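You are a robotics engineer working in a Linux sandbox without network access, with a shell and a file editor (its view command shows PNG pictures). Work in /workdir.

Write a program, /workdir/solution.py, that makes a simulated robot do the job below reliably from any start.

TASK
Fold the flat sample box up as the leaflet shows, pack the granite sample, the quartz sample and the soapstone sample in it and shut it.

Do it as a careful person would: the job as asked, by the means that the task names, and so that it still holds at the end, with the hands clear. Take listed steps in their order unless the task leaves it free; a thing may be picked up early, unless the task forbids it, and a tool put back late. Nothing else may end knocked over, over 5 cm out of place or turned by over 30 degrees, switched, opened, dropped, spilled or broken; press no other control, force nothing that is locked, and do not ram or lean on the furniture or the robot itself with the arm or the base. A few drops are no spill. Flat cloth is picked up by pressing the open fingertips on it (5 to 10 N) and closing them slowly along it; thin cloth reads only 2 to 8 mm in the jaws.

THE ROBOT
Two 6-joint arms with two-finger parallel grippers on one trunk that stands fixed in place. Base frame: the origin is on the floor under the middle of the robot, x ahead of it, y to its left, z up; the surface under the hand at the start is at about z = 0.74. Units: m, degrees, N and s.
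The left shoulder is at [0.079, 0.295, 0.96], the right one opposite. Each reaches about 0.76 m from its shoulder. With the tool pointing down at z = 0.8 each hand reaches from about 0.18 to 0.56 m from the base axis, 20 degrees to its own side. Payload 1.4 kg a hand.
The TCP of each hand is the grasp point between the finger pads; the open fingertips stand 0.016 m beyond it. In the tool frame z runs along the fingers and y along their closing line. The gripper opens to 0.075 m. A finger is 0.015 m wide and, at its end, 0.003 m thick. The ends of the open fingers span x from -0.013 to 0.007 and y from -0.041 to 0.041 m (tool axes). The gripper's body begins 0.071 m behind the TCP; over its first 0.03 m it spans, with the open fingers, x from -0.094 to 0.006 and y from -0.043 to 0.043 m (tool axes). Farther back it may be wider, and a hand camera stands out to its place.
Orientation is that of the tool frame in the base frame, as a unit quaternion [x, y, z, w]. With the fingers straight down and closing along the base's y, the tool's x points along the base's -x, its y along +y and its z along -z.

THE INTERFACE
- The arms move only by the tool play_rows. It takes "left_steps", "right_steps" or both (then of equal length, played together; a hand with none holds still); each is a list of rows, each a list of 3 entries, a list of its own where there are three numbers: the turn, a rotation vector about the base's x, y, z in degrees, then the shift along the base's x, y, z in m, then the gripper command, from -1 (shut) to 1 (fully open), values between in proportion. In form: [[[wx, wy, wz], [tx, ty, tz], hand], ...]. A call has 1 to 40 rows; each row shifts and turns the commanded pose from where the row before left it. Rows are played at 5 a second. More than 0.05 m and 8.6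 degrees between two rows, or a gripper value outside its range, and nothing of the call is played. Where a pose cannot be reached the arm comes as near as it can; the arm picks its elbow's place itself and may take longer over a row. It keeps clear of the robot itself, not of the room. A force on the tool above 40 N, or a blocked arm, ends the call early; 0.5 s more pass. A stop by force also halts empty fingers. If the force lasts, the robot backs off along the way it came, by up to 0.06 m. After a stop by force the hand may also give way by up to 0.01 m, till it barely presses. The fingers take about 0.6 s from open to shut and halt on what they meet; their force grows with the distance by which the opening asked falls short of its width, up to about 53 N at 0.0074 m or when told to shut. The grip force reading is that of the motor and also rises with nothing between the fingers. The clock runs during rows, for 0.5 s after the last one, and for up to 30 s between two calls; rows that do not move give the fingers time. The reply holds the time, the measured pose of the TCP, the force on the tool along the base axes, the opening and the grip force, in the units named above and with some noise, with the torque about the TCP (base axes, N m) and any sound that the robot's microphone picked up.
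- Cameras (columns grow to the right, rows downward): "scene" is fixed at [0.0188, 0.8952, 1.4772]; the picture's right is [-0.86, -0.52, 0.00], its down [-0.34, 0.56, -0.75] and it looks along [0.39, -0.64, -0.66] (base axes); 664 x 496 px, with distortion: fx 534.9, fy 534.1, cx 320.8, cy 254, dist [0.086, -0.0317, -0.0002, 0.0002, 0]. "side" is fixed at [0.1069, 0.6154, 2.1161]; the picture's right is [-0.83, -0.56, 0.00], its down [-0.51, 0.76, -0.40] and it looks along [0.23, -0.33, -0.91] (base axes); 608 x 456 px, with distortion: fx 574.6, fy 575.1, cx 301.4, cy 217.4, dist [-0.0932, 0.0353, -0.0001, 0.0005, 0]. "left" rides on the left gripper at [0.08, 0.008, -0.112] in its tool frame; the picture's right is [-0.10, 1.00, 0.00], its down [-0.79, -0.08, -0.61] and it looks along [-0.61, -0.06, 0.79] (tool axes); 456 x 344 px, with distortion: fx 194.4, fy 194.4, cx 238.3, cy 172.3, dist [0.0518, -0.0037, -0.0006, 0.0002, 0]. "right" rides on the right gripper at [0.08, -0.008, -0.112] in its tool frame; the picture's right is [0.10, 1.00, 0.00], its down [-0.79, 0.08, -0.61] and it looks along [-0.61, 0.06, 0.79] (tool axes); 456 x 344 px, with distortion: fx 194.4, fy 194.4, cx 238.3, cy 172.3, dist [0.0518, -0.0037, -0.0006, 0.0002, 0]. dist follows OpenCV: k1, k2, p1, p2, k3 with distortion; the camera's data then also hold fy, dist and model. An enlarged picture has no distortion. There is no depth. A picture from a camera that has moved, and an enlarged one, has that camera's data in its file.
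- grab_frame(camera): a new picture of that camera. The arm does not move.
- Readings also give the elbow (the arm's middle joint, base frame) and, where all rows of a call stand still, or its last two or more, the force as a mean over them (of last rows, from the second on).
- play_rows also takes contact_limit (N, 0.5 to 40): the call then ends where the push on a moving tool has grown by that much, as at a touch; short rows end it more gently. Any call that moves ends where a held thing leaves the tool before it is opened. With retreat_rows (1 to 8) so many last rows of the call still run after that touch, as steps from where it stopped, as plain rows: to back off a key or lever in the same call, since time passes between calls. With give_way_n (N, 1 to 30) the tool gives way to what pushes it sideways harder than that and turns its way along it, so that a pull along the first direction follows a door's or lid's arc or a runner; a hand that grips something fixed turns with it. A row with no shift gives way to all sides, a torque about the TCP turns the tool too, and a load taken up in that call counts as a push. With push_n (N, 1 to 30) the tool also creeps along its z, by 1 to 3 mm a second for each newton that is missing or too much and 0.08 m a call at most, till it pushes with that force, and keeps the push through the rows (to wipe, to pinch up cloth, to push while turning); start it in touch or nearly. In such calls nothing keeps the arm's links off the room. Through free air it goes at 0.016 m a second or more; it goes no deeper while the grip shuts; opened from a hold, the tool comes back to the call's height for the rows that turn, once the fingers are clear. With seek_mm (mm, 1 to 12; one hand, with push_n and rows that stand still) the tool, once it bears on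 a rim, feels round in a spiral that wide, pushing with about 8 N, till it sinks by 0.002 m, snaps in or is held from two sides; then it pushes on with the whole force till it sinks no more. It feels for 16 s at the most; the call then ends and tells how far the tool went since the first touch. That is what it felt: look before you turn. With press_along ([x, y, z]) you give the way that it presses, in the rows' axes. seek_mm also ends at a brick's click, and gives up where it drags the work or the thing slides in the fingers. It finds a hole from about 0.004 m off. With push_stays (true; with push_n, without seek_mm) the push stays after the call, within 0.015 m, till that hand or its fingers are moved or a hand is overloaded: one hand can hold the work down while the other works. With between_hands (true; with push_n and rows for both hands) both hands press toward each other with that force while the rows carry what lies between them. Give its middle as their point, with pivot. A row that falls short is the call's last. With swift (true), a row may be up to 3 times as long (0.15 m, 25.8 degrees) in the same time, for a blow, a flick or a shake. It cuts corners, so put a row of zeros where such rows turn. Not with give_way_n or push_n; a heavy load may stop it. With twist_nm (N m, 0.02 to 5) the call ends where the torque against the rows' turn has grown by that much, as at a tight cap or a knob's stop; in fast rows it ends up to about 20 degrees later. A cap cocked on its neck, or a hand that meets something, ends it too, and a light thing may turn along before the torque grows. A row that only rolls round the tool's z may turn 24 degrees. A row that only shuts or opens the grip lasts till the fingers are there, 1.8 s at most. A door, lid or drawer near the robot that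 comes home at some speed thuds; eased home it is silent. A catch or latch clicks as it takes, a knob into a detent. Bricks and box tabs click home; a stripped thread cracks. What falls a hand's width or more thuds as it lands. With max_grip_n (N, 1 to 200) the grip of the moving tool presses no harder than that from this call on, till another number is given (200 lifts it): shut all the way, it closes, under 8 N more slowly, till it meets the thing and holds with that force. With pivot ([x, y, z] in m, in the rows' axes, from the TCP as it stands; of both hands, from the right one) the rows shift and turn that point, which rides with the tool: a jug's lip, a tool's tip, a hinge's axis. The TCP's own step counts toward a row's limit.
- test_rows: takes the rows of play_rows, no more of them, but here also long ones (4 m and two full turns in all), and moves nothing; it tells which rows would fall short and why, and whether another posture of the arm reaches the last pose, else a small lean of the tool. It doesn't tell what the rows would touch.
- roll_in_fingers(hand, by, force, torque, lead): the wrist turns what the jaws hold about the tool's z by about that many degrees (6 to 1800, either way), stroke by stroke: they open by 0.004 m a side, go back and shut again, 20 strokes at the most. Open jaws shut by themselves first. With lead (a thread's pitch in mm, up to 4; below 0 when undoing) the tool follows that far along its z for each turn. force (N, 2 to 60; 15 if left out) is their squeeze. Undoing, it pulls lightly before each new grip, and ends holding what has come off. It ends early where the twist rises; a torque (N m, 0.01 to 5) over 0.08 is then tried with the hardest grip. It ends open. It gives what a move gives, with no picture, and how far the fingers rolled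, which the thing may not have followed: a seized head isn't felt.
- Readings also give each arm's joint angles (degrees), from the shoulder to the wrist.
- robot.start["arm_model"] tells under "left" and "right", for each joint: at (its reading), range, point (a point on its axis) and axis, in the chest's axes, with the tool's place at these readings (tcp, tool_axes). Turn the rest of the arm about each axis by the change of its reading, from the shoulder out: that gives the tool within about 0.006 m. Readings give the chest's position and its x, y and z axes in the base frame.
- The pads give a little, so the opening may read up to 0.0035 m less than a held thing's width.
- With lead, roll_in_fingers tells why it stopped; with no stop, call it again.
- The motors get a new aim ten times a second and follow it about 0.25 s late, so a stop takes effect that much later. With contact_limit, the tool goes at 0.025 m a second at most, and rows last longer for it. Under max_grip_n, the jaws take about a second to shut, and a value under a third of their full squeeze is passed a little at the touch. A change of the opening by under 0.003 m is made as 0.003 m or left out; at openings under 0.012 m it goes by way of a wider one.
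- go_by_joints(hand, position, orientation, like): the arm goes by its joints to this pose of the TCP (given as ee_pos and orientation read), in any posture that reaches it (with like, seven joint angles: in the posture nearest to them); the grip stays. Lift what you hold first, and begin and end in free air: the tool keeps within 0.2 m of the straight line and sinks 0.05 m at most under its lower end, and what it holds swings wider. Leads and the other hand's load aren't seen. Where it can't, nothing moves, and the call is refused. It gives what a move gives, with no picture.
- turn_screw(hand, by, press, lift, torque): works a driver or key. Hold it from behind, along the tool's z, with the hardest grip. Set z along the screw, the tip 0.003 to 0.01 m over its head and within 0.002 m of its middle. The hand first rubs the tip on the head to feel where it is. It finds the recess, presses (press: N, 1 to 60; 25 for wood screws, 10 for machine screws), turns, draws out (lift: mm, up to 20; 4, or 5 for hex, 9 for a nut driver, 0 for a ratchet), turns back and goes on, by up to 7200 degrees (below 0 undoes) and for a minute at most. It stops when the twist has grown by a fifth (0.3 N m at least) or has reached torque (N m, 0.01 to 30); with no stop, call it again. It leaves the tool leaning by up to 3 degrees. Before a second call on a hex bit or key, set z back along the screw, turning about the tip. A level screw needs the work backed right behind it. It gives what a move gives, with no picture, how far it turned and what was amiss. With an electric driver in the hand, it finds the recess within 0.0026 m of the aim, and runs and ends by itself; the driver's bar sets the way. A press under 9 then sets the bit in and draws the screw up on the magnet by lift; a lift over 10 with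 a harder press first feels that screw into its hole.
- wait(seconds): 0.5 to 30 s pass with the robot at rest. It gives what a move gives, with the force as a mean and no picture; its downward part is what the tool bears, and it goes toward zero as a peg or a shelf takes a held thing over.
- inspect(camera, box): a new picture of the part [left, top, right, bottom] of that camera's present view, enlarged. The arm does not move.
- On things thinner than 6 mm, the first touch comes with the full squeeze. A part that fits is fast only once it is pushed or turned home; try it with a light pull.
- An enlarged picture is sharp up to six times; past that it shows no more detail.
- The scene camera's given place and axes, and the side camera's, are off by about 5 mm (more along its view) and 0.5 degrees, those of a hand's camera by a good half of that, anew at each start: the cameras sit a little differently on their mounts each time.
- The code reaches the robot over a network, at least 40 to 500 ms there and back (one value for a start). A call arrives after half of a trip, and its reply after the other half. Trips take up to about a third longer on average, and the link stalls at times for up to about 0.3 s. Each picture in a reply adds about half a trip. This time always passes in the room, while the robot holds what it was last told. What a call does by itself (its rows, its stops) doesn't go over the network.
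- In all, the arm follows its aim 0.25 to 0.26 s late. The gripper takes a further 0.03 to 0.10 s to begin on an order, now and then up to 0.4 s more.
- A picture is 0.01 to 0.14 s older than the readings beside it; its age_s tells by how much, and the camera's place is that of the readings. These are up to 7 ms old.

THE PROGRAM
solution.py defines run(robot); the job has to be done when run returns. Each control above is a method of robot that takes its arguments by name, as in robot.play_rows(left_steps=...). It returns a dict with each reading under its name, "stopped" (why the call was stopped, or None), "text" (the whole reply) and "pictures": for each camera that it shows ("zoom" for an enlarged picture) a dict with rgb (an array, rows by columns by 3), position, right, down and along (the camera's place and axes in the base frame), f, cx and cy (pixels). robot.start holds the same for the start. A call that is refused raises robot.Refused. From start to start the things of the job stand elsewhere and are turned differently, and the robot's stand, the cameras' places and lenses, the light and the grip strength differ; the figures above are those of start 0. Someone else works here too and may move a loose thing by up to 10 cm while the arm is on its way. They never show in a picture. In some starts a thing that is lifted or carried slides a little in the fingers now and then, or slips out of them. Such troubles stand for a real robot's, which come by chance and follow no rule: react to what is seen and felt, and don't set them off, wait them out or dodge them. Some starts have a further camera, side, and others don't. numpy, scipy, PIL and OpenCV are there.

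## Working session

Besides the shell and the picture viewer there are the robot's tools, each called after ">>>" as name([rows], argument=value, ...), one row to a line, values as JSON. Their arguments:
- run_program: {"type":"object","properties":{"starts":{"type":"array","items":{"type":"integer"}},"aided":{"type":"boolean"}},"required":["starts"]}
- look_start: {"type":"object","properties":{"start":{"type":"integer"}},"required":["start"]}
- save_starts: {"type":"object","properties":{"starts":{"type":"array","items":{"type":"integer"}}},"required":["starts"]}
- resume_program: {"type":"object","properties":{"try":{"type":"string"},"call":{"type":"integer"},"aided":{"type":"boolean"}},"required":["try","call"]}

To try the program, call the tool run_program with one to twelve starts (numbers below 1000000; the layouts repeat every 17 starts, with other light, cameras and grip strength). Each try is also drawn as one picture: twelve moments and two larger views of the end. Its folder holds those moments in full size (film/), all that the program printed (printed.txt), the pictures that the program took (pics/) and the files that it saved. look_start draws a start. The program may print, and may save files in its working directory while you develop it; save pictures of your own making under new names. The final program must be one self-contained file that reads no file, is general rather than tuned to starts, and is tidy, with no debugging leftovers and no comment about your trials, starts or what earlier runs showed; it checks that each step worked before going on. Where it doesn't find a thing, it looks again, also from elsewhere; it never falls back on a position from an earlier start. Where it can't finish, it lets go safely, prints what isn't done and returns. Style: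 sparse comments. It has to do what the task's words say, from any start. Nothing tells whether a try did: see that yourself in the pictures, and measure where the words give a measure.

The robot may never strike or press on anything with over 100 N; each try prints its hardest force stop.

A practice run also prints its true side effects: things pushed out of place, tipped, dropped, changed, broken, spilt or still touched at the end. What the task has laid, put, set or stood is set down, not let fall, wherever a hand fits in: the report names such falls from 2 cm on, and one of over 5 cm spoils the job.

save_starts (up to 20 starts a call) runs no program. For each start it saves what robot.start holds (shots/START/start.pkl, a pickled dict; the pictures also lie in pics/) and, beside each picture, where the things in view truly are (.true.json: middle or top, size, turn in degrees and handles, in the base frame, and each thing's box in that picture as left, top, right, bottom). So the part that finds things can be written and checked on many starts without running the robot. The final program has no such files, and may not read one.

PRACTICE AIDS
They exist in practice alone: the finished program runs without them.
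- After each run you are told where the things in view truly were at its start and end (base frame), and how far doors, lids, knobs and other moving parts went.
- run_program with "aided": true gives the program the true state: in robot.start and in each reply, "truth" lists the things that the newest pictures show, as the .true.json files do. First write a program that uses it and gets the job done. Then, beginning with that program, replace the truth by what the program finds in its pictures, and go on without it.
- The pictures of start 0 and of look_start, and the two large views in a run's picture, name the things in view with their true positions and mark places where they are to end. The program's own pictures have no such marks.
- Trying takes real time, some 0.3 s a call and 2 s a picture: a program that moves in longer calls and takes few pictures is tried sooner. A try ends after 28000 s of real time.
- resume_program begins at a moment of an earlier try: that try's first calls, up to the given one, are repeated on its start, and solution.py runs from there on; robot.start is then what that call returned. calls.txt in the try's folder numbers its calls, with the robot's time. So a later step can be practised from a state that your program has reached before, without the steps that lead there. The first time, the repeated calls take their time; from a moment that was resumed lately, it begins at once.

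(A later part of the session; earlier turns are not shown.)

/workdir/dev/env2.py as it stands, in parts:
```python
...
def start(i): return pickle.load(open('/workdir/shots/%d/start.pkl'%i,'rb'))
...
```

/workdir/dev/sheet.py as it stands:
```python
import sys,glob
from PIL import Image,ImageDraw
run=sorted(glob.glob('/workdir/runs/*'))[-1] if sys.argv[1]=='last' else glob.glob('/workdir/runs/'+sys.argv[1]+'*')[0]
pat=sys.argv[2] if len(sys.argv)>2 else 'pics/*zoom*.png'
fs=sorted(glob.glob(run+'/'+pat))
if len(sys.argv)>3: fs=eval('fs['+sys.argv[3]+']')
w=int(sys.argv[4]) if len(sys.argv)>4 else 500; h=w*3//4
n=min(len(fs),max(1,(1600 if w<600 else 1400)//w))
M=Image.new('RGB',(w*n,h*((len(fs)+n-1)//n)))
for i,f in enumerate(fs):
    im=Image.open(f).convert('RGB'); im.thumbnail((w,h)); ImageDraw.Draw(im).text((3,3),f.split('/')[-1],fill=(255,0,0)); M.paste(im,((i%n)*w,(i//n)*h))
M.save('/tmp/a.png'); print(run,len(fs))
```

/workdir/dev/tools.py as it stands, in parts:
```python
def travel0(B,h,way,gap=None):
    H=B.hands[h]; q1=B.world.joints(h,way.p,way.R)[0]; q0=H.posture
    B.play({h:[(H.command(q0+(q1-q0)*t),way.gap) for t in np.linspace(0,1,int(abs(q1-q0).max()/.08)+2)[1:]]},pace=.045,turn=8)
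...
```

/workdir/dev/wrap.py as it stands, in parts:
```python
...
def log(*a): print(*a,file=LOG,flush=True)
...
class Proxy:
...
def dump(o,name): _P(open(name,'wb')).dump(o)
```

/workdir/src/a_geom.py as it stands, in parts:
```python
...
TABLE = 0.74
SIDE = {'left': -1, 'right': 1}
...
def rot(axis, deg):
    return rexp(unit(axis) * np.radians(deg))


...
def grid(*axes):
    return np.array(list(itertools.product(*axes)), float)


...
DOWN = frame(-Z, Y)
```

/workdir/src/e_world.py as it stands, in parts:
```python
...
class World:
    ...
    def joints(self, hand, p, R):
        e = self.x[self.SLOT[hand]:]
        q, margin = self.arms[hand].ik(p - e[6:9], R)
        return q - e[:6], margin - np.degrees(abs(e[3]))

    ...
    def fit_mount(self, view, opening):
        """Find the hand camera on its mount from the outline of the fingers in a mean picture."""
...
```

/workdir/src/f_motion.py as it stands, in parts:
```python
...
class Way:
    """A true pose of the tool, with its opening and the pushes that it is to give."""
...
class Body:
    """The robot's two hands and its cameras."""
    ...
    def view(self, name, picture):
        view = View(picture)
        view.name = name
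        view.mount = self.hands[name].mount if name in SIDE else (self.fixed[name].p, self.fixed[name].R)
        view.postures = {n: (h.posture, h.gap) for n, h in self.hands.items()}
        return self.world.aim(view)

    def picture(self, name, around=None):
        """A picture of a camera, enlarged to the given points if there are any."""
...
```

```bash
cd /workdir; ./lg 230 s | tail -30; python3 dev/sheet.py last 'pics/*zoom*.png' '-6:' 450
```

```text
lean 32 #746 tips [20.7 -17.8 85.0] [20.7 -17.8 85.0] gap 0.0 sq 40 F [5 11 6] | back=91 lid=68 flap=65 left=92 lw=92 right=89 rw=97 [397 368 741] -173.0 0
lean 22 #747 tips [18.8 -19.4 90.5] [18.8 -19.4 90.5] gap 0.0 sq 40 F [7 15 8] | back=91 lid=66 flap=75 left=92 lw=92 right=89 rw=97 [397 368 741] -173.0 0
lean 12 #748 tips [17.9 -20.4 94.5] [17.9 -20.4 94.5] gap 0.0 sq 40 F [-1 2 8] | back=91 lid=66 flap=86 left=92 lw=92 right=89 rw=97 [397 368 741] -173.0 0
lean 5 #750 tips [18.3 -21.2 94.5] [18.3 -21.2 94.5] gap 0.0 sq 40 F [3 6 10] | back=91 lid=66 flap=93 left=92 lw=92 right=89 rw=97 [397 368 741] -173.0 0
down -7 #751 tips [24.4 -16.6 48.3] [24.4 -16.6 48.3] gap 0.0 sq 40 F [4 9 9] | back=89 lid=93 flap=87 left=92 lw=92 right=90 rw=97 [397 368 741] -173.0 0
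== checkpoint in call 752 t 1179.1 | back=89 lid=93 flap=87 left=92 lw=92 right=90 rw=97
eased #753 tips [24.6 -15.5 46.1] [24.6 -15.5 46.1] gap 0.0 sq 40 F [1 2 5] | back=89 lid=93 flap=87 left=92 lw=92 right=90 rw=97 [397 368 741] -173.0 0
leant #754 tips [21.4 -75.5 49.4] [-19.0 -75.6 49.5] gap 40.4 sq 0 F [4 4 2] | back=89 lid=94 flap=86 left=92 lw=92 right=90 rw=97 [397 368 741] -173.0 0
horn off #756 tips [23.9 -116.1 68.2] [-16.5 -116.1 68.3] gap 40.4 sq 0 F [3 4 1] | back=89 lid=94 flap=86 left=92 lw=92 right=90 rw=97 [397 368 741] -173.0 0
down 50 #757 tips [24.3 -17.5 48.7] [24.3 -17.5 48.7] gap 0.0 sq 40 F [2 1 5] | back=89 lid=94 flap=86 left=92 lw=92 right=90 rw=97 [397 368 741] -173.0 0
down 46 #758 tips [24.2 -22.1 53.3] [24.2 -22.1 53.3] gap 0.0 sq 40 F [1 4 11] | back=90 lid=92 flap=88 left=92 lw=92 right=90 rw=97 [397 368 741] -173.0 0
down 46 #759 tips [24.6 -24.4 57.6] [24.6 -24.4 57.6] gap 0.0 sq 40 F [-1 0 16] | back=90 lid=92 flap=88 left=92 lw=92 right=90 rw=97 [397 368 741] -173.0 0
free #763 tips [23.2 -28.7 136.2] [23.2 -28.7 136.2] gap 0.0 sq 40 F [-1 -2 -3] | back=87 lid=95 flap=84 left=92 lw=92 right=90 rw=97 [397 368 741] -173.0 0
free #765 tips [24.2 -30.2 140.9] [24.2 -30.2 140.9] gap 0.0 sq 40 F [-1 -0 -1] | back=87 lid=95 flap=84 left=92 lw=92 right=90 rw=97 [397 368 741] -173.0 0
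== checkpoint shut call 766 t 1241.8 | back=87 lid=95 flap=84 left=92 lw=92 right=90 rw=97
/workdir/runs/056_start5 6
```

View /tmp/a.png

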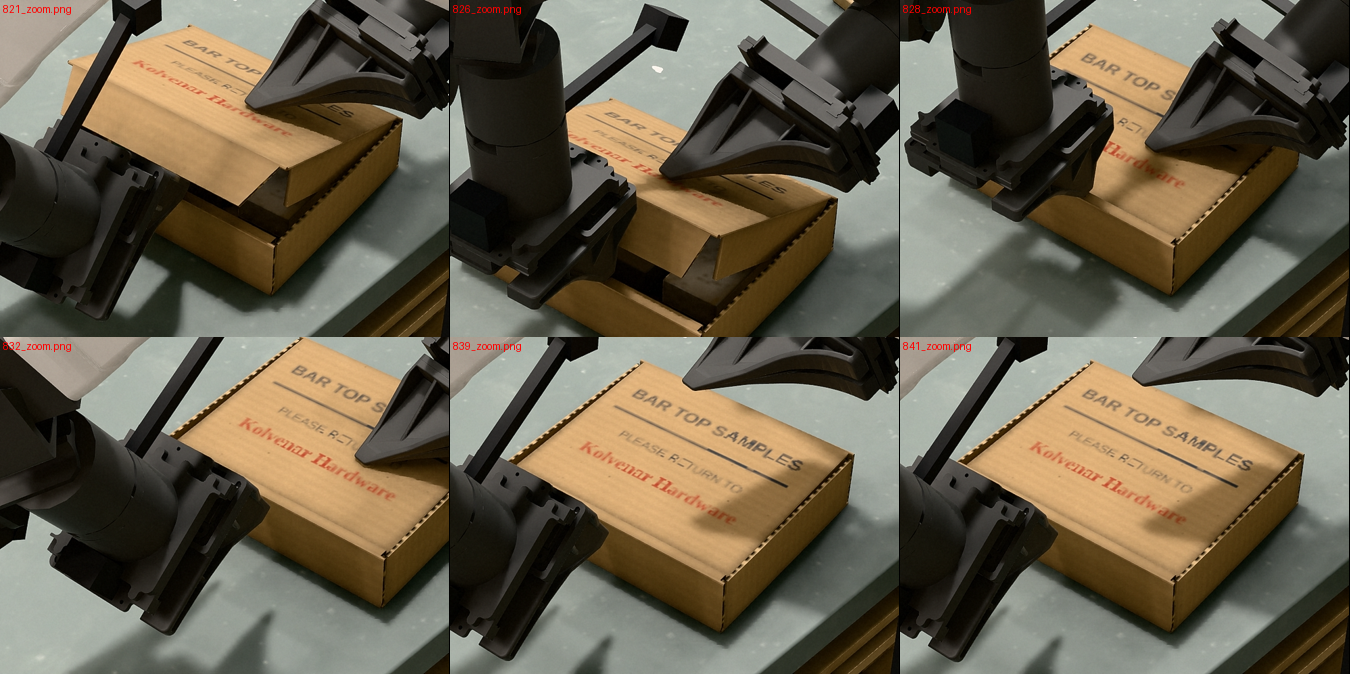

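```bash
cd /workdir; for r in 030 039 042 043 044 045 046 047 048 049; do echo "#### $r"; awk '/^def run\(robot\)/{p=1} p' runs/${r}_start5/solution.py | cut -c1-330; done | head -150
```

```text
#### 030
def run(robot):
    robot=Proxy(robot); B=restore(robot,'029',138); W=B.world; sync(B)
    box=W.box; names=[s+' front ear' for s in SIDE]; A=(-15,50,105,155); h='left'; o='right'
    for name in names:
        top=(-9,); box=W.box
        for l in (0,-15,-30):
            ways=ear_ways(box,name,l,0,A); v=B.rate(h,ways,[box.folded({name:a}) for a in A])
            if v<.5: continue
            hs=holds(box,grid((-.05,0,.05),(-.15,-.1)),15,False); S=swept(B,h,ways); w=brace(B,o,hs,S,[box]); v=min(v,B.rate(o,[w],[box],S))-abs(l)/150
            if v>top[0]: top=(v,(l,0),w)
        log(name,top[:2]); B.travel(h,Way(DOWN,box.at(0,.1,.12))); press(B,o,top[2]); wrap_ear(B,h,name,top[1]); B.hands[h].trim*=0; rise(B,o)
    checkpoint(B,'ears')
#### 039
def run(robot):
    robot=Proxy(robot); B=restore(robot,'035',202); W=B.world; sync(B); h='right'; t=(0,-1); box=W.box; f0=box.angle['front']
    K=ROLL(f0); w=roll_ways(box,*t,K[:1])[0]; B.settle(h,w.moved(-box.v*.012),.001); B.settle(h,w.moved(-box.v*.003),.001); e=None
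    for i,n in enumerate((4,4,6,4,4,4,4,4,4,4,4)):
        e=track(B,h,roll_ways(box,*t,keyed(K[i:i+2],[n])),2,'%d/%d/%d'%K[i+1][:3],extra=e,most=3,gain=.5,pace=.008)
        if i in(4,6,7,8,9,10): state(B,h,'')
    B.jaws(h,0); state(B,h,'squeezed'); checkpoint(B,'rolled')
#### 042
def run(robot):
    robot=Proxy(robot); B=restore(robot,'039',241); W=B.world; h='right'; box=W.box; H=B.hands[h]; B.hands['left'].halt()
    def way(t,g,ask,z=15,F=0): 
        R=rot(box.u,t)@frame(-Z,-box.v); return Way(R,box.at(0,-.0835,z/1000),at=fingertip(1,g),gap=ask,pushes=[(fingertip(1,g),-Z*F)])
    B.follow({h:[way(8,H.gap,0,F=4)]*2}); state(B,h,'tilt')
    for i in range(3):
        B.follow({h:[way(5,H.gap+.003,H.gap+.005)]*2}); state(B,h,'open',pic=False)
        B.settle(h,way(1,H.gap-.003,H.asked,7),.001); state(B,h,'low')
        B.follow({h:[way(1,.011,0,7)]*2}); B.jaws(h,0,rows=5); state(B,h,'shut')
        B.follow({h:[way(5,.010,0,7,3)]*3});  state(B,h,'tilt')
    checkpoint(B,'rolled')
#### 043
def run(robot):
    robot=Proxy(robot); B=restore(robot,'042',276); W=B.world; h='right'; box=W.box; H=B.hands[h]
    def way(t,g,ask,z=15,F=0): 
        R=rot(box.u,t)@frame(-Z,-box.v); return Way(R,box.at(0,-.0835,z/1000),at=fingertip(1,g),gap=ask,pushes=[(fingertip(1,g),-Z*F)])
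    B.follow({h:[way(1,.009,0,10,8)]*2}); state(B,h,'level')
    for g in (35,25,18,12):
        B.jaws(h,0,rows=10,max_grip_n=g); state(B,h,'grip %d'%g)
    B.jaws(h,0,rows=10,max_grip_n=22)
    for F in (15,25):
        B.follow({h:[way(1,.009,0,10,F)]*3}); state(B,h,'press %d'%F)
    B.follow({h:[way(1,.009,0,10,0)]*2}); B.jaws(h,.03,rows=4,max_grip_n=200); state(B,h,'open'); B.picture('right')
    checkpoint(B,'rolled')
#### 044
def run(robot):
    robot=Proxy(robot); B=restore(robot,'043',295); W=B.world; h='right'; box=W.box; H=B.hands[h]; sync(B)
    B.hands['left'].halt(); rise(B,'left',.08); B.travel('left',PARK['left']); rise(B,h,.07); W.disturb(); look0(B,[h,'scene']); box=W.box
    def way(z,F=0,v=-.0785): 
        R=rot(box.u,6)@frame(-Z,-box.v); return Way(R,box.at(0,v,z/1000),at=TIP*Z,gap=0,pushes=[(TIP*Z,-Z*F)])
    B.settle(h,way(62)); look0(B,[h]); box=W.box; B.settle(h,way(55))
    for z,F in ((52,0),(49,0),(47,2),(47,5),(47,10),(47,16),(47,24),(47,32)):
        B.follow({h:[way(z,F)]*2}); state(B,h,'press %d %d'%(z,F))
    log(B.call('wait',seconds=.5)['text'][:1500])
    B.follow({h:[way(47,0),way(70)]}); state(B,h,'off')
    checkpoint(B,'rolled')
#### 045
def run(robot):
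    robot=Proxy(robot); B=restore(robot,'042',276); W=B.world; h='right'; box=W.box; H=B.hands[h]
    def way(t,g,ask,z=15,F=0): 
        R=rot(box.u,t)@frame(-Z,-box.v); return Way(R,box.at(0,-.0835,z/1000),at=fingertip(1,g),gap=ask,pushes=[(fingertip(1,g),-Z*F)])
    B.follow({h:[way(1,.009,0,10,8)]*2}); state(B,h,'level')
    for g in (14,11,9):
        B.jaws(h,0,rows=10,max_grip_n=g); state(B,h,'grip %d'%g)
    B.follow({h:[way(1,.009,0,10,0)]*2}); B.jaws(h,.014,rows=4,max_grip_n=200); state(B,h,'open')
    B.settle(h,way(1,.010,.014,12)); B.jaws(h,0,rows=5); state(B,h,'shut'); B.follow({h:[way(1,.009,0,12,12)]*2}); state(B,h,'down'); B.follow({h:[way(1,.009,0,12,0)]*2}); B.jaws(h,.03,rows=4); state(B,h,'open')
    r=B.call('play_rows',right_steps=[[[0,0,0],[0,0,0],0.]]); log(r['text'][-700:])
#### 046
def run(robot):
    robot=Proxy(robot); B=restore(robot,'039',241); W=B.world; h='right'; box=W.box; H=B.hands[h]; B.hands['left'].halt()
    def way(t,g,ask,z=15,F=0): 
        R=rot(box.u,t)@frame(-Z,-box.v); return Way(R,box.at(0,-.0835,z/1000),at=fingertip(1,g),gap=ask,pushes=[(fingertip(1,g),-Z*F)])
    for i in range(2):
        B.follow({h:[way(2,H.gap+.002,H.gap+.003,10)]*2},max_grip_n=200); state(B,h,'open',pic=False)
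        B.follow({h:[way(1,H.gap-.002,H.asked,3)]*2}); state(B,h,'low')
        B.follow({h:[way(1,.011,0,5)]*2}); B.jaws(h,0,rows=5); state(B,h,'shut')
        B.follow({h:[way(1,.009,0,5,4)]*2}); B.jaws(h,0,rows=10,max_grip_n=11); state(B,h,'soft')
    B.follow({h:[way(1,.009,0,5,0)]*2}); B.jaws(h,.03,rows=4,max_grip_n=200); state(B,h,'open')
    checkpoint(B,'rolled')
#### 047
def run(robot):
    robot=Proxy(robot); B=restore(robot,'046',262); W=B.world; h='right'; box=W.box; H=B.hands[h]; sync(B)
    B.hands['left'].halt(); rise(B,'left',.08); B.travel('left',PARK['left']); rise(B,h,.07); W.disturb(); look0(B,[h,'scene']); box=W.box
    def way(z,F=0,v=-.0755): 
        R=rot(Z,-70)@rot(box.u,0)@frame(-Z,-box.v); R=rot(box.u,6)@R; return Way(R,box.at(0,v,z/1000),at=TIP*Z,gap=0,pushes=[(TIP*Z,-Z*F)])
    B.settle(h,way(62)); look0(B,[h]); box=W.box; B.settle(h,way(55))
    for z,F in ((49,0),(47,2),(47,5),(47,10),(47,16),(47,24),(47,32),(47,37)):
        B.follow({h:[way(z,F)]*2}); state(B,h,'press %d %d'%(z,F))
    B.follow({h:[way(47,0),way(70)]}); state(B,h,'off')
    checkpoint(B,'rolled')
#### 048
def run(robot):
    robot=Proxy(robot); B=restore(robot,'044',328); W=B.world; h='right'; box=W.box; H=B.hands[h]; sync(B)
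    def way(z,F=0,v=-.0755): 
        R=rot(box.u,6)@frame(-Z,-box.v); return Way(R,box.at(0,v,z/1000),at=TIP*Z,gap=0,pushes=[(TIP*Z,-Z*F)])
    for v in (-.076,-.073):
        B.settle(h,way(54,0,v))
        for z,F in ((47,2),(47,10),(47,24),(47,36)):
            B.follow({h:[way(z,F,v)]*2}); state(B,h,'press %d %d'%(z,F),pic=F>20)
        B.picture(h)
        B.follow({h:[way(47,0,v),way(70,0,v)]}); state(B,h,'off')
#### 049
def run(robot):
    robot=Proxy(robot); B=restore(robot,'048',354) if glob.glob('/workdir/runs/048*/ck_354.pkl') else restore(robot,'044',328); robot.n=354; W=B.world; sync(B)
    for H in B.hands.values(): H.read(robot.r.start); H.halt()
    away(B,'right'); drag(B,np.array([.36,.24]),-90); drag(B,np.array([.34,.34]),-135); drag(B,np.array([.39,.37]),-175); away(B,'left'); checkpoint(B,'Q')
    fold(B,'left wing')
```

```bash
cd /workdir; for r in 030 043 044 045; do echo "#### $r"; sed 's/np.float64//g; s/; the commanded pose is now the measured one//; s/ (the readings are from after the stop)//' runs/${r}_start5/log.txt | sed 's/left=[0-9]* //; s/right=[0-9]* //'| cut -c1-190 | tail -22; done
```

```text
#### 030
brace right 0.96 ((0.05), (-0.15), 10, 120, 1) 185 0.1s
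left front ear ((0.7953447462724137), (-30, 0))
look  ['left'] 0.90 box err [0.8 -0.5] yaw -0.5 lfe=-7 lbe=88 rfe=-8 rbe=87
   #145 play_rows   {'left hand out of reach, approached as far as the arm can': "row 4 (row 4: the arm would meet the robot's body; short by 0.004 m and 0.0 degrees)"}
ear 0 miss [8.7 -0.2 1.0] gap 27.4/27.4 sq 0 F [-5 -2 2] trim [-0.1 -0.3 -0.3 0.0 0.6 0.3]
ear 6 miss [6.1 9.1 -2.8] gap 47.7/47.9 sq 0 F [-4 -6 3] trim [-0.3 -0.5 -0.4 -1.1 0.6 0.1]
ear 12 miss [-5.2 -6.1 1.9] gap 17.4/17.5 sq 1 F [0 -1 -0] trim [-0.5 -0.6 -0.1 -2.4 2.3 0.5]
over #152 tips [-77.6 -45.1 18.1] [-95.0 -45.2 17.8] gap 17.4 sq 1 F [0 -1 -0] | lfe=162 lbe=88 rfe=-8 rbe=87 [368 243 742] -23.0 0
done left front ear #156 tips [-48.2 -91.3 74.4] [-89.6 -91.5 71.0] gap 41.5 sq 0 F [-0 -0 -2] | lfe=92 lbe=88 rfe=-8 rbe=87 [368 243 742] -23.0 0
brace right 0.17 ((0.0), (-0.15), 25, 30, -1) 184 0.1s
brace right 0.56 ((0.0), (-0.15), 25, 30, -1) 184 0.1s
brace right 0.92 ((0.0), (-0.15), 25, 30, -1) 184 0.0s
right front ear (0.8, (-30, 0))
look  ['left'] 0.53 box err [-8.5 -0.0] yaw 2.6 lfe=85 lbe=88 rfe=-8 rbe=87
ear 0 miss [-12.3 0.3 -3.5] gap 26.8/27.4 sq 0 F [6 -2 0] trim [-0.2 -0.1 -0.2 0.0 0.6 0.2]
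ear 6 miss [-7.4 10.8 -5.3] gap 48.4/47.9 sq 0 F [4 -5 0] trim [-0.3 0.2 -0.0 1.4 0.2 0.5]
ear 12 miss [5.5 -3.6 3.0] gap 16.0/17.5 sq 1 F [-3 -4 1] trim [-0.7 0.3 0.4 1.8 1.8 0.6]
over #169 tips [94.0 -47.6 16.7] [78.0 -47.6 17.0] gap 16.0 sq 1 F [-3 -4 1] | lfe=92 lbe=88 rfe=162 rbe=87 [360 248 742] -20.0 0
done right front ear #173 tips [83.6 -83.7 58.6] [42.8 -84.8 62.4] gap 41.0 sq 0 F [-3 -2 -1] | front=-2 lfe=92 lbe=88 rfe=93 rbe=87 [359 249 742] -20.0 0
== checkpoint ears call 174 t 323.6 | front=-1 lfe=92 lbe=88 rfe=93 rbe=87
#### 043
level #278 tips [0.6 -81.4 10.4] [0.6 -72.9 10.6] gap 8.5 sq 55 F [-1 -6 14] | front=90 top=73 inner=107 lfe=90 lbe=88 rfe=90 rbe=86 [360 226 742] -21.0 1
grip 35 #280 tips [0.6 -81.0 10.8] [0.6 -72.3 11.0] gap 8.7 sq 34 F [-0 -6 13] | front=90 top=73 inner=107 lfe=90 lbe=88 rfe=90 rbe=86 [360 226 742] -21.0 1
grip 25 #282 tips [0.7 -81.0 10.8] [0.7 -72.2 11.0] gap 8.8 sq 28 F [0 -5 13] | front=90 top=73 inner=107 lfe=90 lbe=88 rfe=90 rbe=86 [360 226 742] -21.0 1
grip 18 #284 tips [0.6 -81.3 10.4] [0.6 -72.3 10.6] gap 9.0 sq 17 F [0 0 13] | front=90 top=74 inner=106 lfe=90 lbe=88 rfe=90 rbe=86 [360 227 742] -21.0 1
grip 12 #286 tips [0.6 -81.4 9.7] [0.6 -72.2 9.9] gap 9.2 sq 12 F [-0 -3 13] | front=90 top=79 inner=102 lfe=90 lbe=88 rfe=90 rbe=86 [360 227 742] -21.0 0
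press 15 #289 tips [0.8 -78.4 13.5] [0.8 -69.4 13.8] gap 9.0 sq 22 F [1 -5 21] | front=90 top=80 inner=100 lfe=90 lbe=88 rfe=90 rbe=86 [360 227 742] -21.0 0
press 25 #291 tips [-0.6 -80.7 1.1] [-0.6 -71.7 1.3] gap 9.0 sq 21 F [-0 1 30] | front=90 top=80 inner=100 lfe=90 lbe=88 rfe=90 rbe=86 [359 227 742] -21.0 0
open #294 tips [-1.2 -97.9 -3.8] [-1.2 -68.0 -3.7] gap 29.9 sq 0 F [-0 5 1] | front=89 top=80 inner=99 lfe=90 lbe=88 rfe=90 rbe=86 [358 224 741] -21.0 0
== checkpoint rolled call 295 t 479.5 | front=89 top=80 inner=99 lfe=90 lbe=88 rfe=90 rbe=86
#### 044
left_ee_pos: [0.245, 0.5027, 0.9482]
left_orientation: [0.017, 1.0, 0.006, -0.024]
left_contact_force: [0.9, 0.1, -1.6]
left_mean force: [0.73, -0.23, -0.86]
left_moment: [-0.02, -0.03, 0.01]
left_opening: 0.0
left_gripper_force: 42.6
left_joint angles: [-40.1, 9.0, 0.0, 102.6, 69.9, 92.3, -42.0]
left_elbow: [0.1073, 0.34, 1.221]
right_ee_pos: [0.3195, 0.1384, 0.7911]
right_orientation: [0.979, -0.198, -0.014, -0.035]
right_contact_force: [-1.6, 0.6, 34.7]
right_mean force: [-0.55, 1.25, 34.82]
right_moment: [0.2, -0.14, 0.12]
right_opening: 0.0
right_gripper_force: 40.4
right_joint angles: [63.5, 59.2, 0.0, 58.9, 58.5, 87.4, -93.6]
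right_elbow: [0.1701, -0.079, 1.0951]
chest position: [-0.0004, -0.0003, 0.96]
chest axes: [[1.0, 0.0, 0.0004], [0.0, 1.0, 0.0002], [-0.0004, -0.0002, 1.0]]
off #328 tips [1.5 -80.2 70.4] [1.5 -80.2 70.4] gap 0.0 sq 40 F [1 4 -2] | front=89 top=80 inner=99 lfe=90 lbe=88 rfe=90 rbe=86 [358 224 742] -21.0 0
== checkpoint rolled call 328 t 511.7 | front=89 top=80 inner=99 lfe=90 lbe=88 rfe=90 rbe=86
#### 045
open #287 tips [-0.3 -86.0 5.3] [-0.3 -71.8 5.5] gap 14.2 sq 0 F [1 -0 1] | front=89 top=79 inner=100 lfe=90 lbe=88 rfe=90 rbe=86 [360 226 742] -21.0 0
shut #293 tips [2.3 -83.4 14.4] [2.4 -74.7 14.5] gap 8.7 sq 55 F [1 7 -1] | front=90 top=80 inner=101 lfe=90 lbe=88 rfe=90 rbe=86 [360 226 742] -21.0 1
down #295 tips [1.7 -80.0 20.0] [1.7 -71.5 20.3] gap 8.6 sq 55 F [1 -3 14] | front=90 top=80 inner=101 lfe=90 lbe=88 rfe=90 rbe=86 [360 226 743] -21.0 1
open #298 tips [2.4 -89.7 20.3] [2.5 -60.1 21.5] gap 29.6 sq 0 F [-0 -1 -2] | front=89 top=79 inner=100 lfe=90 lbe=88 rfe=90 rbe=86 [360 225 742] -21.0 0
02, 1.57]
left_moment: [-0.04, 0.05, 0.02]
left_opening: 0.0
left_gripper_force: 42.5
left_joint angles: [-1.8, 40.9, 0.0, 107.5, 42.4, 67.6, -27.2]
left_elbow: [0.253, 0.3059, 1.1602]
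right_ee_pos: [0.3337, 0.1557, 0.7876]
right_orientation: [0.981, -0.191, -0.006, -0.023]
right_contact_force: [-1.1, -2.3, -0.3]
right_mean force: [-1.33, -3.93, -0.93]
right_moment: [0.02, -0.01, 0.0]
right_opening: 0.0376
right_gripper_force: 0.0
right_joint angles: [63.3, 68.8, 0.0, 41.0, 67.9, 88.6, -94.6]
right_elbow: [0.179, -0.0621, 1.0549]
right joints allow a turn about the tool's z of: [20.0, -20.0]
chest position: [-0.0, -0.0001, 0.96]
chest axes: [[1.0, 0.0, 0.0], [0.0, 1.0, 0.0], [0.0, 0.0, 1.0]]
```

```bash
cd /workdir; cat - <<'EOF' | ./mk.sh
def run(robot):
    robot=Proxy(robot); B=Body(robot); W=B.world; V=[]
    for h in SIDE: W.fit_mount(B.view(h,robot.start['pictures'][h]),B.hands[h].gap)
    V+=[B.view(c,p) for c,p in robot.start['pictures'].items()]
    for poses in (((.34,.17,1.05,0),(.34,-.3,1.05,-10)),((.30,.50,1.05,20),(.36,-.08,1.05,10)),((.2,.56,1.0,10),(.22,-.45,1.0,0))):
        for h,(x,y,z,a) in zip(SIDE,poses):
            w=Way(rot(Z,a)@rot(Y,10)@DOWN,np.array([x,y,z])); log(h,W.joints(h,w.p,w.R)[1]); travel0(B,h,w)
        V+=[B.picture(c) for c in SIDE]
        V+=[B.picture(c,grid((.2,.8),(-.4,.55),[TABLE])) for c in B.fixed]
    V+=[B.picture(c) for c in B.fixed]
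    dump((B,V,robot.T),'survey.pkl')
EOF
```

```text
(no output)
```

>>> run_program(starts=[0,1,4,9,11,12], aided=true)

```text
start 0: the program ran to its end; ended at 16 s after 20 calls; force stops 0; side effects: none; picture: runs/057_start0/film.png
truly, at the start (base frame, m): flat sample box middle [0.327, 0.181, 0.741], turned -100.0 degrees; granite sample middle [0.325, -0.084, 0.764], turned -21.0 degrees; flat sample box inside top [0.329, 0.181, 0.743], turned -100.0 degrees; quartz sample middle [0.396, -0.114, 0.764], turned -26.0 degrees; soapstone sample middle [0.468, -0.145, 0.764], turned -22.0 degrees; stone sample board middle [0.396, -0.114, 0.747], turned -23.0 degrees; flat sample box left side middle [0.348, 0.298, 0.741], turned to 0.0 degrees (shut 90.0, open 0.0); flat sample box back wall middle [0.429, 0.163, 0.741], turned to -0.0 degrees (shut 90.0, open 0.0); flat sample box front wall middle [0.225, 0.2, 0.741], turned to -0.0 degrees (shut 90.0, open 0.0); flat sample box left back ear middle [0.449, 0.28, 0.741], turned to 0.0 degrees (shut 90.0, open 0.0); flat sample box left front ear middle [0.244, 0.316, 0.741], turned to -0.0 degrees (shut 90.0, open 0.0); flat sample box wall top middle [0.201, 0.204, 0.741], turned to -0.0 degrees (shut 90.0, open 0.0); flat sample box right side middle [0.306, 0.065, 0.741], turned to 0.0 degrees (shut 90.0, open 0.0); flat sample box inner wall middle [0.177, 0.208, 0.741], turned to -0.0 degrees (shut 90.0, open 0.0); flat sample box right back ear middle [0.407, 0.047, 0.741], turned to 0.0 degrees (shut 90.0, open 0.0); flat sample box right front ear middle [0.203, 0.084, 0.741], turned to -0.0 degrees (shut 90.0, open 0.0)
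truly, at the end (base frame, m): flat sample box middle [0.327, 0.181, 0.741], turned -100.0 degrees; granite sample middle [0.325, -0.084, 0.764], turned -21.0 degrees; flat sample box inside top [0.329, 0.181, 0.743], turned -100.0 degrees; quartz sample middle [0.396, -0.114, 0.764], turned -26.0 degrees; soapstone sample middle [0.468, -0.145, 0.764], turned -22.0 degrees; flat sample box left front ear middle [0.244, 0.316, 0.741], turned to -0.0 degrees (shut 90.0, open 0.0); flat sample box left side middle [0.348, 0.298, 0.741], turned to 0.0 degrees (shut 90.0, open 0.0); flat sample box left back ear middle [0.449, 0.28, 0.741], turned to 0.0 degrees (shut 90.0, open 0.0); flat sample box front wall middle [0.225, 0.2, 0.741], turned to -0.0 degrees (shut 90.0, open 0.0); flat sample box wall top middle [0.201, 0.204, 0.741], turned to -0.0 degrees (shut 90.0, open 0.0); flat sample box inner wall middle [0.177, 0.208, 0.741], turned to -0.0 degrees (shut 90.0, open 0.0); leaflet middle [0.659, 0.515, 0.873], turned -88.0 degrees; flat sample box left lid wing middle [0.547, 0.252, 0.741], turned to 0.0 degrees (shut 90.0, open 0.0); flat sample box back wall middle [0.429, 0.163, 0.741], turned to -0.0 degrees (shut 90.0, open 0.0); scrap tray middle [0.55, -0.295, 0.753], turned -90.0 degrees
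truly, parts that move: flat sample box left side turns from 90 (shut) to 0 (open) degrees: 0 at the start, 0 to 0 on the way, 0 at the end; flat sample box back wall turns from 90 (shut) to 0 (open) degrees: -0 at the start, -0 to -0 on the way, -0 at the end; flat sample box front wall turns from 90 (shut) to 0 (open) degrees: -0 at the start, -0 to -0 on the way, -0 at the end; flat sample box left back ear turns from 90 (shut) to 0 (open) degrees: 0 at the start, 0 to 0 on the way, 0 at the end; flat sample box left front ear turns from 90 (shut) to 0 (open) degrees: -0 at the start, -0 to -0 on the way, -0 at the end; flat sample box wall top turns from 90 (shut) to 0 (open) degrees: -0 at the start, -0 to -0 on the way, -0 at the end; flat sample box right side turns from 90 (shut) to 0 (open) degrees: 0 at the start, 0 to 0 on the way, 0 at the end; flat sample box inner wall turns from 90 (shut) to 0 (open) degrees: -0 at the start, -0 to -0 on the way, -0 at the end

start 1: the program ran to its end; ended at 19 s after 20 calls; force stops 0; side effects: none; picture: runs/057_start1/film.png
truly, at the start (base frame, m): flat sample box middle [0.413, 0.115, 0.741], turned -102.0 degrees; granite sample middle [0.371, -0.132, 0.764], turned -4.0 degrees; flat sample box inside top [0.415, 0.114, 0.743], turned -102.0 degrees; quartz sample middle [0.449, -0.14, 0.764], turned -9.0 degrees; soapstone sample middle [0.527, -0.147, 0.764], turned -5.0 degrees; flat sample box right front ear middle [0.286, 0.021, 0.741], turned to -0.0 degrees (shut 90.0, open 0.0); flat sample box inner wall middle [0.264, 0.146, 0.741], turned to 0.0 degrees (shut 90.0, open 0.0); flat sample box wall top middle [0.288, 0.141, 0.741], turned to -0.0 degrees (shut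 90.0, open 0.0); flat sample box front wall middle [0.312, 0.136, 0.741], turned to -0.0 degrees (shut 90.0, open 0.0); flat sample box right side middle [0.389, -0.001, 0.741], turned to 0.0 degrees (shut 90.0, open 0.0); flat sample box left front ear middle [0.335, 0.252, 0.741], turned to -0.0 degrees (shut 90.0, open 0.0); flat sample box left side middle [0.438, 0.23, 0.741], turned to 0.0 degrees (shut 90.0, open 0.0); flat sample box right back ear middle [0.489, -0.022, 0.741], turned to 0.0 degrees (shut 90.0, open 0.0); flat sample box back wall middle [0.514, 0.093, 0.741], turned to -0.0 degrees (shut 90.0, open 0.0); stone sample board middle [0.449, -0.14, 0.747], turned -6.0 degrees; scrap tray middle [0.6, -0.345, 0.753], turned -90.0 degrees
truly, at the end (base frame, m): flat sample box middle [0.413, 0.115, 0.741], turned -102.0 degrees; granite sample middle [0.371, -0.132, 0.764], turned -4.0 degrees; flat sample box inside top [0.415, 0.114, 0.743], turned -102.0 degrees; quartz sample middle [0.449, -0.14, 0.764], turned -9.0 degrees; soapstone sample middle [0.527, -0.147, 0.764], turned -5.0 degrees; flat sample box left front ear middle [0.335, 0.252, 0.741], turned to -0.0 degrees (shut 90.0, open 0.0); flat sample box left side middle [0.438, 0.23, 0.741], turned to 0.0 degrees (shut 90.0, open 0.0); flat sample box front wall middle [0.312, 0.136, 0.741], turned to -0.0 degrees (shut 90.0, open 0.0); flat sample box wall top middle [0.288, 0.141, 0.741], turned to -0.0 degrees (shut 90.0, open 0.0); flat sample box inner wall middle [0.264, 0.146, 0.741], turned to 0.0 degrees (shut 90.0, open 0.0); flat sample box left back ear middle [0.538, 0.209, 0.741], turned to 0.0 degrees (shut 90.0, open 0.0); leaflet middle [0.647, 0.464, 0.873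], turned -96.0 degrees; flat sample box back wall middle [0.514, 0.093, 0.741], turned to -0.0 degrees (shut 90.0, open 0.0); flat sample box right front ear middle [0.286, 0.021, 0.741], turned to -0.0 degrees (shut 90.0, open 0.0); flat sample box right side middle [0.389, -0.001, 0.741], turned to 0.0 degrees (shut 90.0, open 0.0); flat sample box left lid wing middle [0.635, 0.178, 0.741], turned to 0.0 degrees (shut 90.0, open 0.0)
truly, parts that move: flat sample box right front ear turns from 90 (shut) to 0 (open) degrees: -0 at the start, -0 to -0 on the way, -0 at the end; flat sample box inner wall turns from 90 (shut) to 0 (open) degrees: 0 at the start, 0 to 0 on the way, 0 at the end; flat sample box wall top turns from 90 (shut) to 0 (open) degrees: -0 at the start, -0 to -0 on the way, -0 at the end; flat sample box front wall turns from 90 (shut) to 0 (open) degrees: -0 at the start, -0 to -0 on the way, -0 at the end; flat sample box right side turns from 90 (shut) to 0 (open) degrees: 0 at the start, 0 to 0 on the way, 0 at the end; flat sample box left front ear turns from 90 (shut) to 0 (open) degrees: -0 at the start, -0 to -0 on the way, -0 at the end; flat sample box left side turns from 90 (shut) to 0 (open) degrees: 0 at the start, 0 to 0 on the way, 0 at the end; flat sample box right back ear turns from 90 (shut) to 0 (open) degrees: 0 at the start, 0 to 0 on the way, 0 at the end

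start 4: the program ran to its end; ended at 15 s after 20 calls; force stops 0; side effects: none; picture: runs/057_start4/film.png
truly, at the start (base frame, m): flat sample box middle [0.419, 0.265, 0.741], turned -108.0 degrees; granite sample middle [0.484, -0.012, 0.764], turned -104.0 degrees; flat sample box inside top [0.42, 0.264, 0.743], turned -108.0 degrees; quartz sample middle [0.462, -0.086, 0.764], turned -109.0 degrees; soapstone sample middle [0.441, -0.161, 0.764], turned -105.0 degrees; flat sample box right front ear middle [0.282, 0.185, 0.741], turned to -0.0 degrees (shut 90.0, open 0.0); flat sample box right side middle [0.383, 0.152, 0.741], turned to 0.0 degrees (shut 90.0, open 0.0); flat sample box front wall middle [0.32, 0.296, 0.741], turned to -0.0 degrees (shut 90.0, open 0.0); flat sample box wall top middle [0.297, 0.304, 0.741], turned to -0.0 degrees (shut 90.0, open 0.0); flat sample box inner wall middle [0.273, 0.311, 0.741], turned to -0.0 degrees (shut 90.0, open 0.0); flat sample box right back ear middle [0.48, 0.121, 0.741], turned to 0.0 degrees (shut 90.0, open 0.0); flat sample box back wall middle [0.517, 0.233, 0.741], turned to -0.0 degrees (shut 90.0, open 0.0); flat sample box left front ear middle [0.354, 0.409, 0.741], turned to -0.0 degrees (shut 90.0, open 0.0); flat sample box left side middle [0.455, 0.377, 0.741], turned to 0.0 degrees (shut 90.0, open 0.0); flat sample box right lid wing middle [0.58, 0.099, 0.741], turned to 0.0 degrees (shut 90.0, open 0.0); flat sample box left back ear middle [0.552, 0.346, 0.741], turned to 0.0 degrees (shut 90.0, open 0.0)
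truly, at the end (base frame, m): flat sample box middle [0.419, 0.265, 0.741], turned -108.0 degrees; granite sample middle [0.484, -0.012, 0.764], turned -104.0 degrees; flat sample box inside top [0.42, 0.264, 0.743], turned -108.0 degrees; quartz sample middle [0.462, -0.086, 0.764], turned -109.0 degrees; soapstone sample middle [0.441, -0.161, 0.764], turned -105.0 degrees; flat sample box left front ear middle [0.354, 0.409, 0.741], turned to -0.0 degrees (shut 90.0, open 0.0); flat sample box inner wall middle [0.273, 0.311, 0.741], turned to -0.0 degrees (shut 90.0, open 0.0); flat sample box wall top middle [0.297, 0.304, 0.741], turned to -0.0 degrees (shut 90.0, open 0.0); flat sample box front wall middle [0.32, 0.296, 0.741], turned to -0.0 degrees (shut 90.0, open 0.0); flat sample box left side middle [0.455, 0.377, 0.741], turned to 0.0 degrees (shut 90.0, open 0.0); flat sample box left back ear middle [0.552, 0.346, 0.741], turned to 0.0 degrees (shut 90.0, open 0.0); flat sample box right front ear middle [0.282, 0.185, 0.741], turned to -0.0 degrees (shut 90.0, open 0.0); flat sample box back wall middle [0.517, 0.233, 0.741], turned to -0.0 degrees (shut 90.0, open 0.0); flat sample box right side middle [0.383, 0.152, 0.741], turned to 0.0 degrees (shut 90.0, open 0.0); flat sample box left lid wing middle [0.646, 0.306, 0.741], turned to 0.0 degrees (shut 90.0, open 0.0)
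truly, parts that move: flat sample box right front ear turns from 90 (shut) to 0 (open) degrees: -0 at the start, -0 to -0 on the way, -0 at the end; flat sample box right side turns from 90 (shut) to 0 (open) degrees: 0 at the start, 0 to 0 on the way, 0 at the end; flat sample box front wall turns from 90 (shut) to 0 (open) degrees: -0 at the start, -0 to -0 on the way, -0 at the end; flat sample box wall top turns from 90 (shut) to 0 (open) degrees: -0 at the start, -0 to -0 on the way, -0 at the end; flat sample box inner wall turns from 90 (shut) to 0 (open) degrees: -0 at the start, -0 to -0 on the way, -0 at the end; flat sample box right back ear turns from 90 (shut) to 0 (open) degrees: 0 at the start, 0 to 0 on the way, 0 at the end; flat sample box back wall turns from 90 (shut) to 0 (open) degrees: -0 at the start, -0 to -0 on the way, -0 at the end; flat sample box left front ear turns from 90 (shut) to 0 (open) degrees: -0 at the start, -0 to -0 on the way, -0 at the end

start 9: the program ran to its end; ended at 14 s after 20 calls; force stops 0; side effects: none; picture: runs/057_start9/film.png
truly, at the start (base frame, m): flat sample box middle [0.433, 0.241, 0.741], turned 25.0 degrees; granite sample middle [0.39, -0.161, 0.764], turned 47.0 degrees; flat sample box inside top [0.433, 0.242, 0.743], turned 25.0 degrees; quartz sample middle [0.445, -0.106, 0.764], turned 42.0 degrees; soapstone sample middle [0.501, -0.051, 0.764], turned 46.0 degrees; flat sample box left side middle [0.326, 0.191, 0.741], turned to 0.0 degrees (shut 90.0, open 0.0); stone sample board middle [0.445, -0.106, 0.747], turned 45.0 degrees; flat sample box left front ear middle [0.371, 0.095, 0.741], turned to -0.0 degrees (shut 90.0, open 0.0); flat sample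 box left back ear middle [0.283, 0.284, 0.741], turned to 0.0 degrees (shut 90.0, open 0.0); flat sample box front wall middle [0.477, 0.147, 0.741], turned to -0.0 degrees (shut 90.0, open 0.0); flat sample box back wall middle [0.39, 0.334, 0.741], turned to -0.0 degrees (shut 90.0, open 0.0); flat sample box wall top middle [0.488, 0.125, 0.741], turned to -0.0 degrees (shut 90.0, open 0.0); flat sample box left lid wing middle [0.249, 0.38, 0.741], turned to 0.0 degrees (shut 90.0, open 0.0); flat sample box inner wall middle [0.498, 0.103, 0.741], turned to 0.0 degrees (shut 90.0, open 0.0); flat sample box lid middle [0.348, 0.423, 0.741], turned to -0.0 degrees (shut 90.0, open 0.0); flat sample box right side middle [0.54, 0.291, 0.741], turned to 0.0 degrees (shut 90.0, open 0.0)
truly, at the end (base frame, m): flat sample box middle [0.433, 0.241, 0.741], turned 25.0 degrees; granite sample middle [0.39, -0.161, 0.764], turned 47.0 degrees; flat sample box inside top [0.433, 0.242, 0.743], turned 25.0 degrees; quartz sample middle [0.445, -0.106, 0.764], turned 42.0 degrees; soapstone sample middle [0.501, -0.051, 0.764], turned 46.0 degrees; flat sample box lid middle [0.348, 0.423, 0.741], turned to -0.0 degrees (shut 90.0, open 0.0); flat sample box lid flap middle [0.308, 0.508, 0.741], turned to 0.0 degrees (shut 90.0, open 0.0); flat sample box left lid wing middle [0.249, 0.38, 0.741], turned to 0.0 degrees (shut 90.0, open 0.0); flat sample box back wall middle [0.39, 0.334, 0.741], turned to -0.0 degrees (shut 90.0, open 0.0); flat sample box right lid wing middle [0.445, 0.472, 0.741], turned to 0.0 degrees (shut 90.0, open 0.0); flat sample box left back ear middle [0.283, 0.284, 0.741], turned to 0.0 degrees (shut 90.0, open 0.0); flat sample box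 right back ear middle [0.497, 0.384, 0.741], turned to 0.0 degrees (shut 90.0, open 0.0); flat sample box left side middle [0.326, 0.191, 0.741], turned to 0.0 degrees (shut 90.0, open 0.0); flat sample box right side middle [0.54, 0.291, 0.741], turned to 0.0 degrees (shut 90.0, open 0.0); flat sample box front wall middle [0.477, 0.147, 0.741], turned to -0.0 degrees (shut 90.0, open 0.0); flat sample box left front ear middle [0.371, 0.095, 0.741], turned to -0.0 degrees (shut 90.0, open 0.0)
truly, parts that move: flat sample box left side turns from 90 (shut) to 0 (open) degrees: 0 at the start, 0 to 0 on the way, 0 at the end; flat sample box left front ear turns from 90 (shut) to 0 (open) degrees: -0 at the start, -0 to -0 on the way, -0 at the end; flat sample box left back ear turns from 90 (shut) to 0 (open) degrees: 0 at the start, 0 to 0 on the way, 0 at the end; flat sample box front wall turns from 90 (shut) to 0 (open) degrees: -0 at the start, -0 to -0 on the way, -0 at the end; flat sample box back wall turns from 90 (shut) to 0 (open) degrees: -0 at the start, -0 to -0 on the way, -0 at the end; flat sample box wall top turns from 90 (shut) to 0 (open) degrees: -0 at the start, -0 to -0 on the way, -0 at the end; flat sample box left lid wing turns from 90 (shut) to 0 (open) degrees: 0 at the start, 0 to 0 on the way, 0 at the end; flat sample box inner wall turns from 90 (shut) to 0 (open) degrees: 0 at the start, 0 to 0 on the way, 0 at the end

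start 11: the program ran to its end; ended at 18 s after 20 calls; force stops 0; side effects: none; picture: runs/057_start11/film.png
truly, at the start (base frame, m): flat sample box middle [0.335, 0.148, 0.741], turned -2.0 degrees; granite sample middle [0.385, -0.128, 0.764], turned -137.0 degrees; flat sample box inside top [0.335, 0.15, 0.743], turned -2.0 degrees; quartz sample middle [0.325, -0.178, 0.764], turned -142.0 degrees; soapstone sample middle [0.266, -0.229, 0.764], turned -138.0 degrees; flat sample box front wall middle [0.332, 0.045, 0.741], turned to -0.0 degrees (shut 90.0, open 0.0); flat sample box left side middle [0.217, 0.151, 0.741], turned to 0.0 degrees (shut 90.0, open 0.0); flat sample box wall top middle [0.332, 0.02, 0.741], turned to -0.0 degrees (shut 90.0, open 0.0); flat sample box left front ear middle [0.214, 0.046, 0.741], turned to -0.0 degrees (shut 90.0, open 0.0); flat sample box inner wall middle [0.331, -0.004, 0.741], turned to 0.0 degrees (shut 90.0, open 0.0); flat sample box back wall middle [0.338, 0.251, 0.741], turned to -0.0 degrees (shut 90.0, open 0.0); flat sample box right side middle [0.454, 0.145, 0.741], turned to 0.0 degrees (shut 90.0, open 0.0); flat sample box left back ear middle [0.221, 0.254, 0.741], turned to 0.0 degrees (shut 90.0, open 0.0); flat sample box right front ear middle [0.45, 0.039, 0.741], turned to -0.0 degrees (shut 90.0, open 0.0); stone sample board middle [0.325, -0.178, 0.747], turned -139.0 degrees; flat sample box right back ear middle [0.456, 0.247, 0.741], turned to 0.0 degrees (shut 90.0, open 0.0)
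truly, at the end (base frame, m): flat sample box middle [0.335, 0.148, 0.741], turned -2.0 degrees; granite sample middle [0.385, -0.128, 0.764], turned -137.0 degrees; flat sample box inside top [0.335, 0.15, 0.743], turned -2.0 degrees; quartz sample middle [0.325, -0.178, 0.764], turned -142.0 degrees; soapstone sample middle [0.266, -0.229, 0.764], turned -138.0 degrees; flat sample box lid flap middle [0.344, 0.443, 0.741], turned to 0.0 degrees (shut 90.0, open 0.0); flat sample box left lid wing middle [0.233, 0.355, 0.741], turned to 0.0 degrees (shut 90.0, open 0.0); flat sample box lid middle [0.341, 0.349, 0.741], turned to 0.0 degrees (shut 90.0, open 0.0); stone sample board middle [0.325, -0.178, 0.747], turned -139.0 degrees; flat sample box left back ear middle [0.221, 0.254, 0.741], turned to 0.0 degrees (shut 90.0, open 0.0); flat sample box right lid wing middle [0.45, 0.349, 0.741], turned to 0.0 degrees (shut 90.0, open 0.0); flat sample box back wall middle [0.338, 0.251, 0.741], turned to -0.0 degrees (shut 90.0, open 0.0); scrap tray middle [0.55, -0.295, 0.753], turned -90.0 degrees
truly, parts that move: flat sample box front wall turns from 90 (shut) to 0 (open) degrees: -0 at the start, -0 to -0 on the way, -0 at the end; flat sample box left side turns from 90 (shut) to 0 (open) degrees: 0 at the start, 0 to 0 on the way, 0 at the end; flat sample box wall top turns from 90 (shut) to 0 (open) degrees: -0 at the start, -0 to -0 on the way, -0 at the end; flat sample box left front ear turns from 90 (shut) to 0 (open) degrees: -0 at the start, -0 to -0 on the way, -0 at the end; flat sample box inner wall turns from 90 (shut) to 0 (open) degrees: 0 at the start, 0 to 0 on the way, 0 at the end; flat sample box back wall turns from 90 (shut)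 to 0 (open) degrees: -0 at the start, -0 to -0 on the way, -0 at the end; flat sample box right side turns from 90 (shut) to 0 (open) degrees: 0 at the start, 0 to 0 on the way, 0 at the end; flat sample box left back ear turns from 90 (shut) to 0 (open) degrees: 0 at the start, 0 to 0 on the way, 0 at the end

start 12: the program ran to its end; ended at 18 s after 20 calls; force stops 0; side effects: none; picture: runs/057_start12/film.png
truly, at the start (base frame, m): flat sample box middle [0.352, 0.138, 0.741], turned -81.0 degrees; granite sample middle [0.375, -0.08, 0.764], turned -4.0 degrees; flat sample box inside top [0.354, 0.138, 0.743], turned -81.0 degrees; quartz sample middle [0.453, -0.089, 0.764], turned -9.0 degrees; soapstone sample middle [0.53, -0.097, 0.764], turned -5.0 degrees; stone sample board middle [0.453, -0.089, 0.747], turned -6.0 degrees; flat sample box right front ear middle [0.268, 0.004, 0.741], turned to 0.0 degrees (shut 90.0, open 0.0); flat sample box right side middle [0.371, 0.021, 0.741], turned to 0.0 degrees (shut 90.0, open 0.0); flat sample box front wall middle [0.25, 0.121, 0.741], turned to -0.0 degrees (shut 90.0, open 0.0); flat sample box wall top middle [0.226, 0.117, 0.741], turned to -0.0 degrees (shut 90.0, open 0.0); flat sample box inner wall middle [0.202, 0.113, 0.741], turned to -0.0 degrees (shut 90.0, open 0.0); flat sample box left side middle [0.333, 0.254, 0.741], turned to 0.0 degrees (shut 90.0, open 0.0); flat sample box right back ear middle [0.473, 0.038, 0.741], turned to 0.0 degrees (shut 90.0, open 0.0); flat sample box left front ear middle [0.229, 0.237, 0.741], turned to 0.0 degrees (shut 90.0, open 0.0); flat sample box back wall middle [0.454, 0.154, 0.741], turned to -0.0 degrees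 (shut 90.0, open 0.0); flat sample box left back ear middle [0.435, 0.27, 0.741], turned to 0.0 degrees (shut 90.0, open 0.0)
truly, at the end (base frame, m): flat sample box middle [0.352, 0.138, 0.741], turned -81.0 degrees; granite sample middle [0.375, -0.08, 0.764], turned -4.0 degrees; flat sample box inside top [0.354, 0.138, 0.743], turned -81.0 degrees; quartz sample middle [0.453, -0.089, 0.764], turned -9.0 degrees; soapstone sample middle [0.53, -0.097, 0.764], turned -5.0 degrees; flat sample box left side middle [0.333, 0.254, 0.741], turned to 0.0 degrees (shut 90.0, open 0.0); flat sample box left back ear middle [0.435, 0.27, 0.741], turned to 0.0 degrees (shut 90.0, open 0.0); flat sample box left front ear middle [0.229, 0.237, 0.741], turned to 0.0 degrees (shut 90.0, open 0.0); flat sample box left lid wing middle [0.536, 0.277, 0.741], turned to 0.0 degrees (shut 90.0, open 0.0); flat sample box back wall middle [0.454, 0.154, 0.741], turned to -0.0 degrees (shut 90.0, open 0.0); flat sample box front wall middle [0.25, 0.121, 0.741], turned to -0.0 degrees (shut 90.0, open 0.0); flat sample box wall top middle [0.226, 0.117, 0.741], turned to -0.0 degrees (shut 90.0, open 0.0); flat sample box inner wall middle [0.202, 0.113, 0.741], turned to -0.0 degrees (shut 90.0, open 0.0)
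truly, parts that move: flat sample box right front ear turns from 90 (shut) to 0 (open) degrees: 0 at the start, 0 to 0 on the way, 0 at the end; flat sample box right side turns from 90 (shut) to 0 (open) degrees: 0 at the start, 0 to 0 on the way, 0 at the end; flat sample box front wall turns from 90 (shut) to 0 (open) degrees: -0 at the start, -0 to -0 on the way, -0 at the end; flat sample box wall top turns from 90 (shut) to 0 (open) degrees: -0 at the start, -0 to -0 on the way, -0 at the end; flat sample box inner wall turns from 90 (shut) to 0 (open) degrees: -0 at the start, -0 to -0 on the way, -0 at the end; flat sample box left side turns from 90 (shut) to 0 (open) degrees: 0 at the start, 0 to 0 on the way, 0 at the end; flat sample box right back ear turns from 90 (shut) to 0 (open) degrees: 0 at the start, 0 to 0 on the way, 0 at the end; flat sample box left front ear turns from 90 (shut) to 0 (open) degrees: 0 at the start, 0 to 0 on the way, 0 at the end
```

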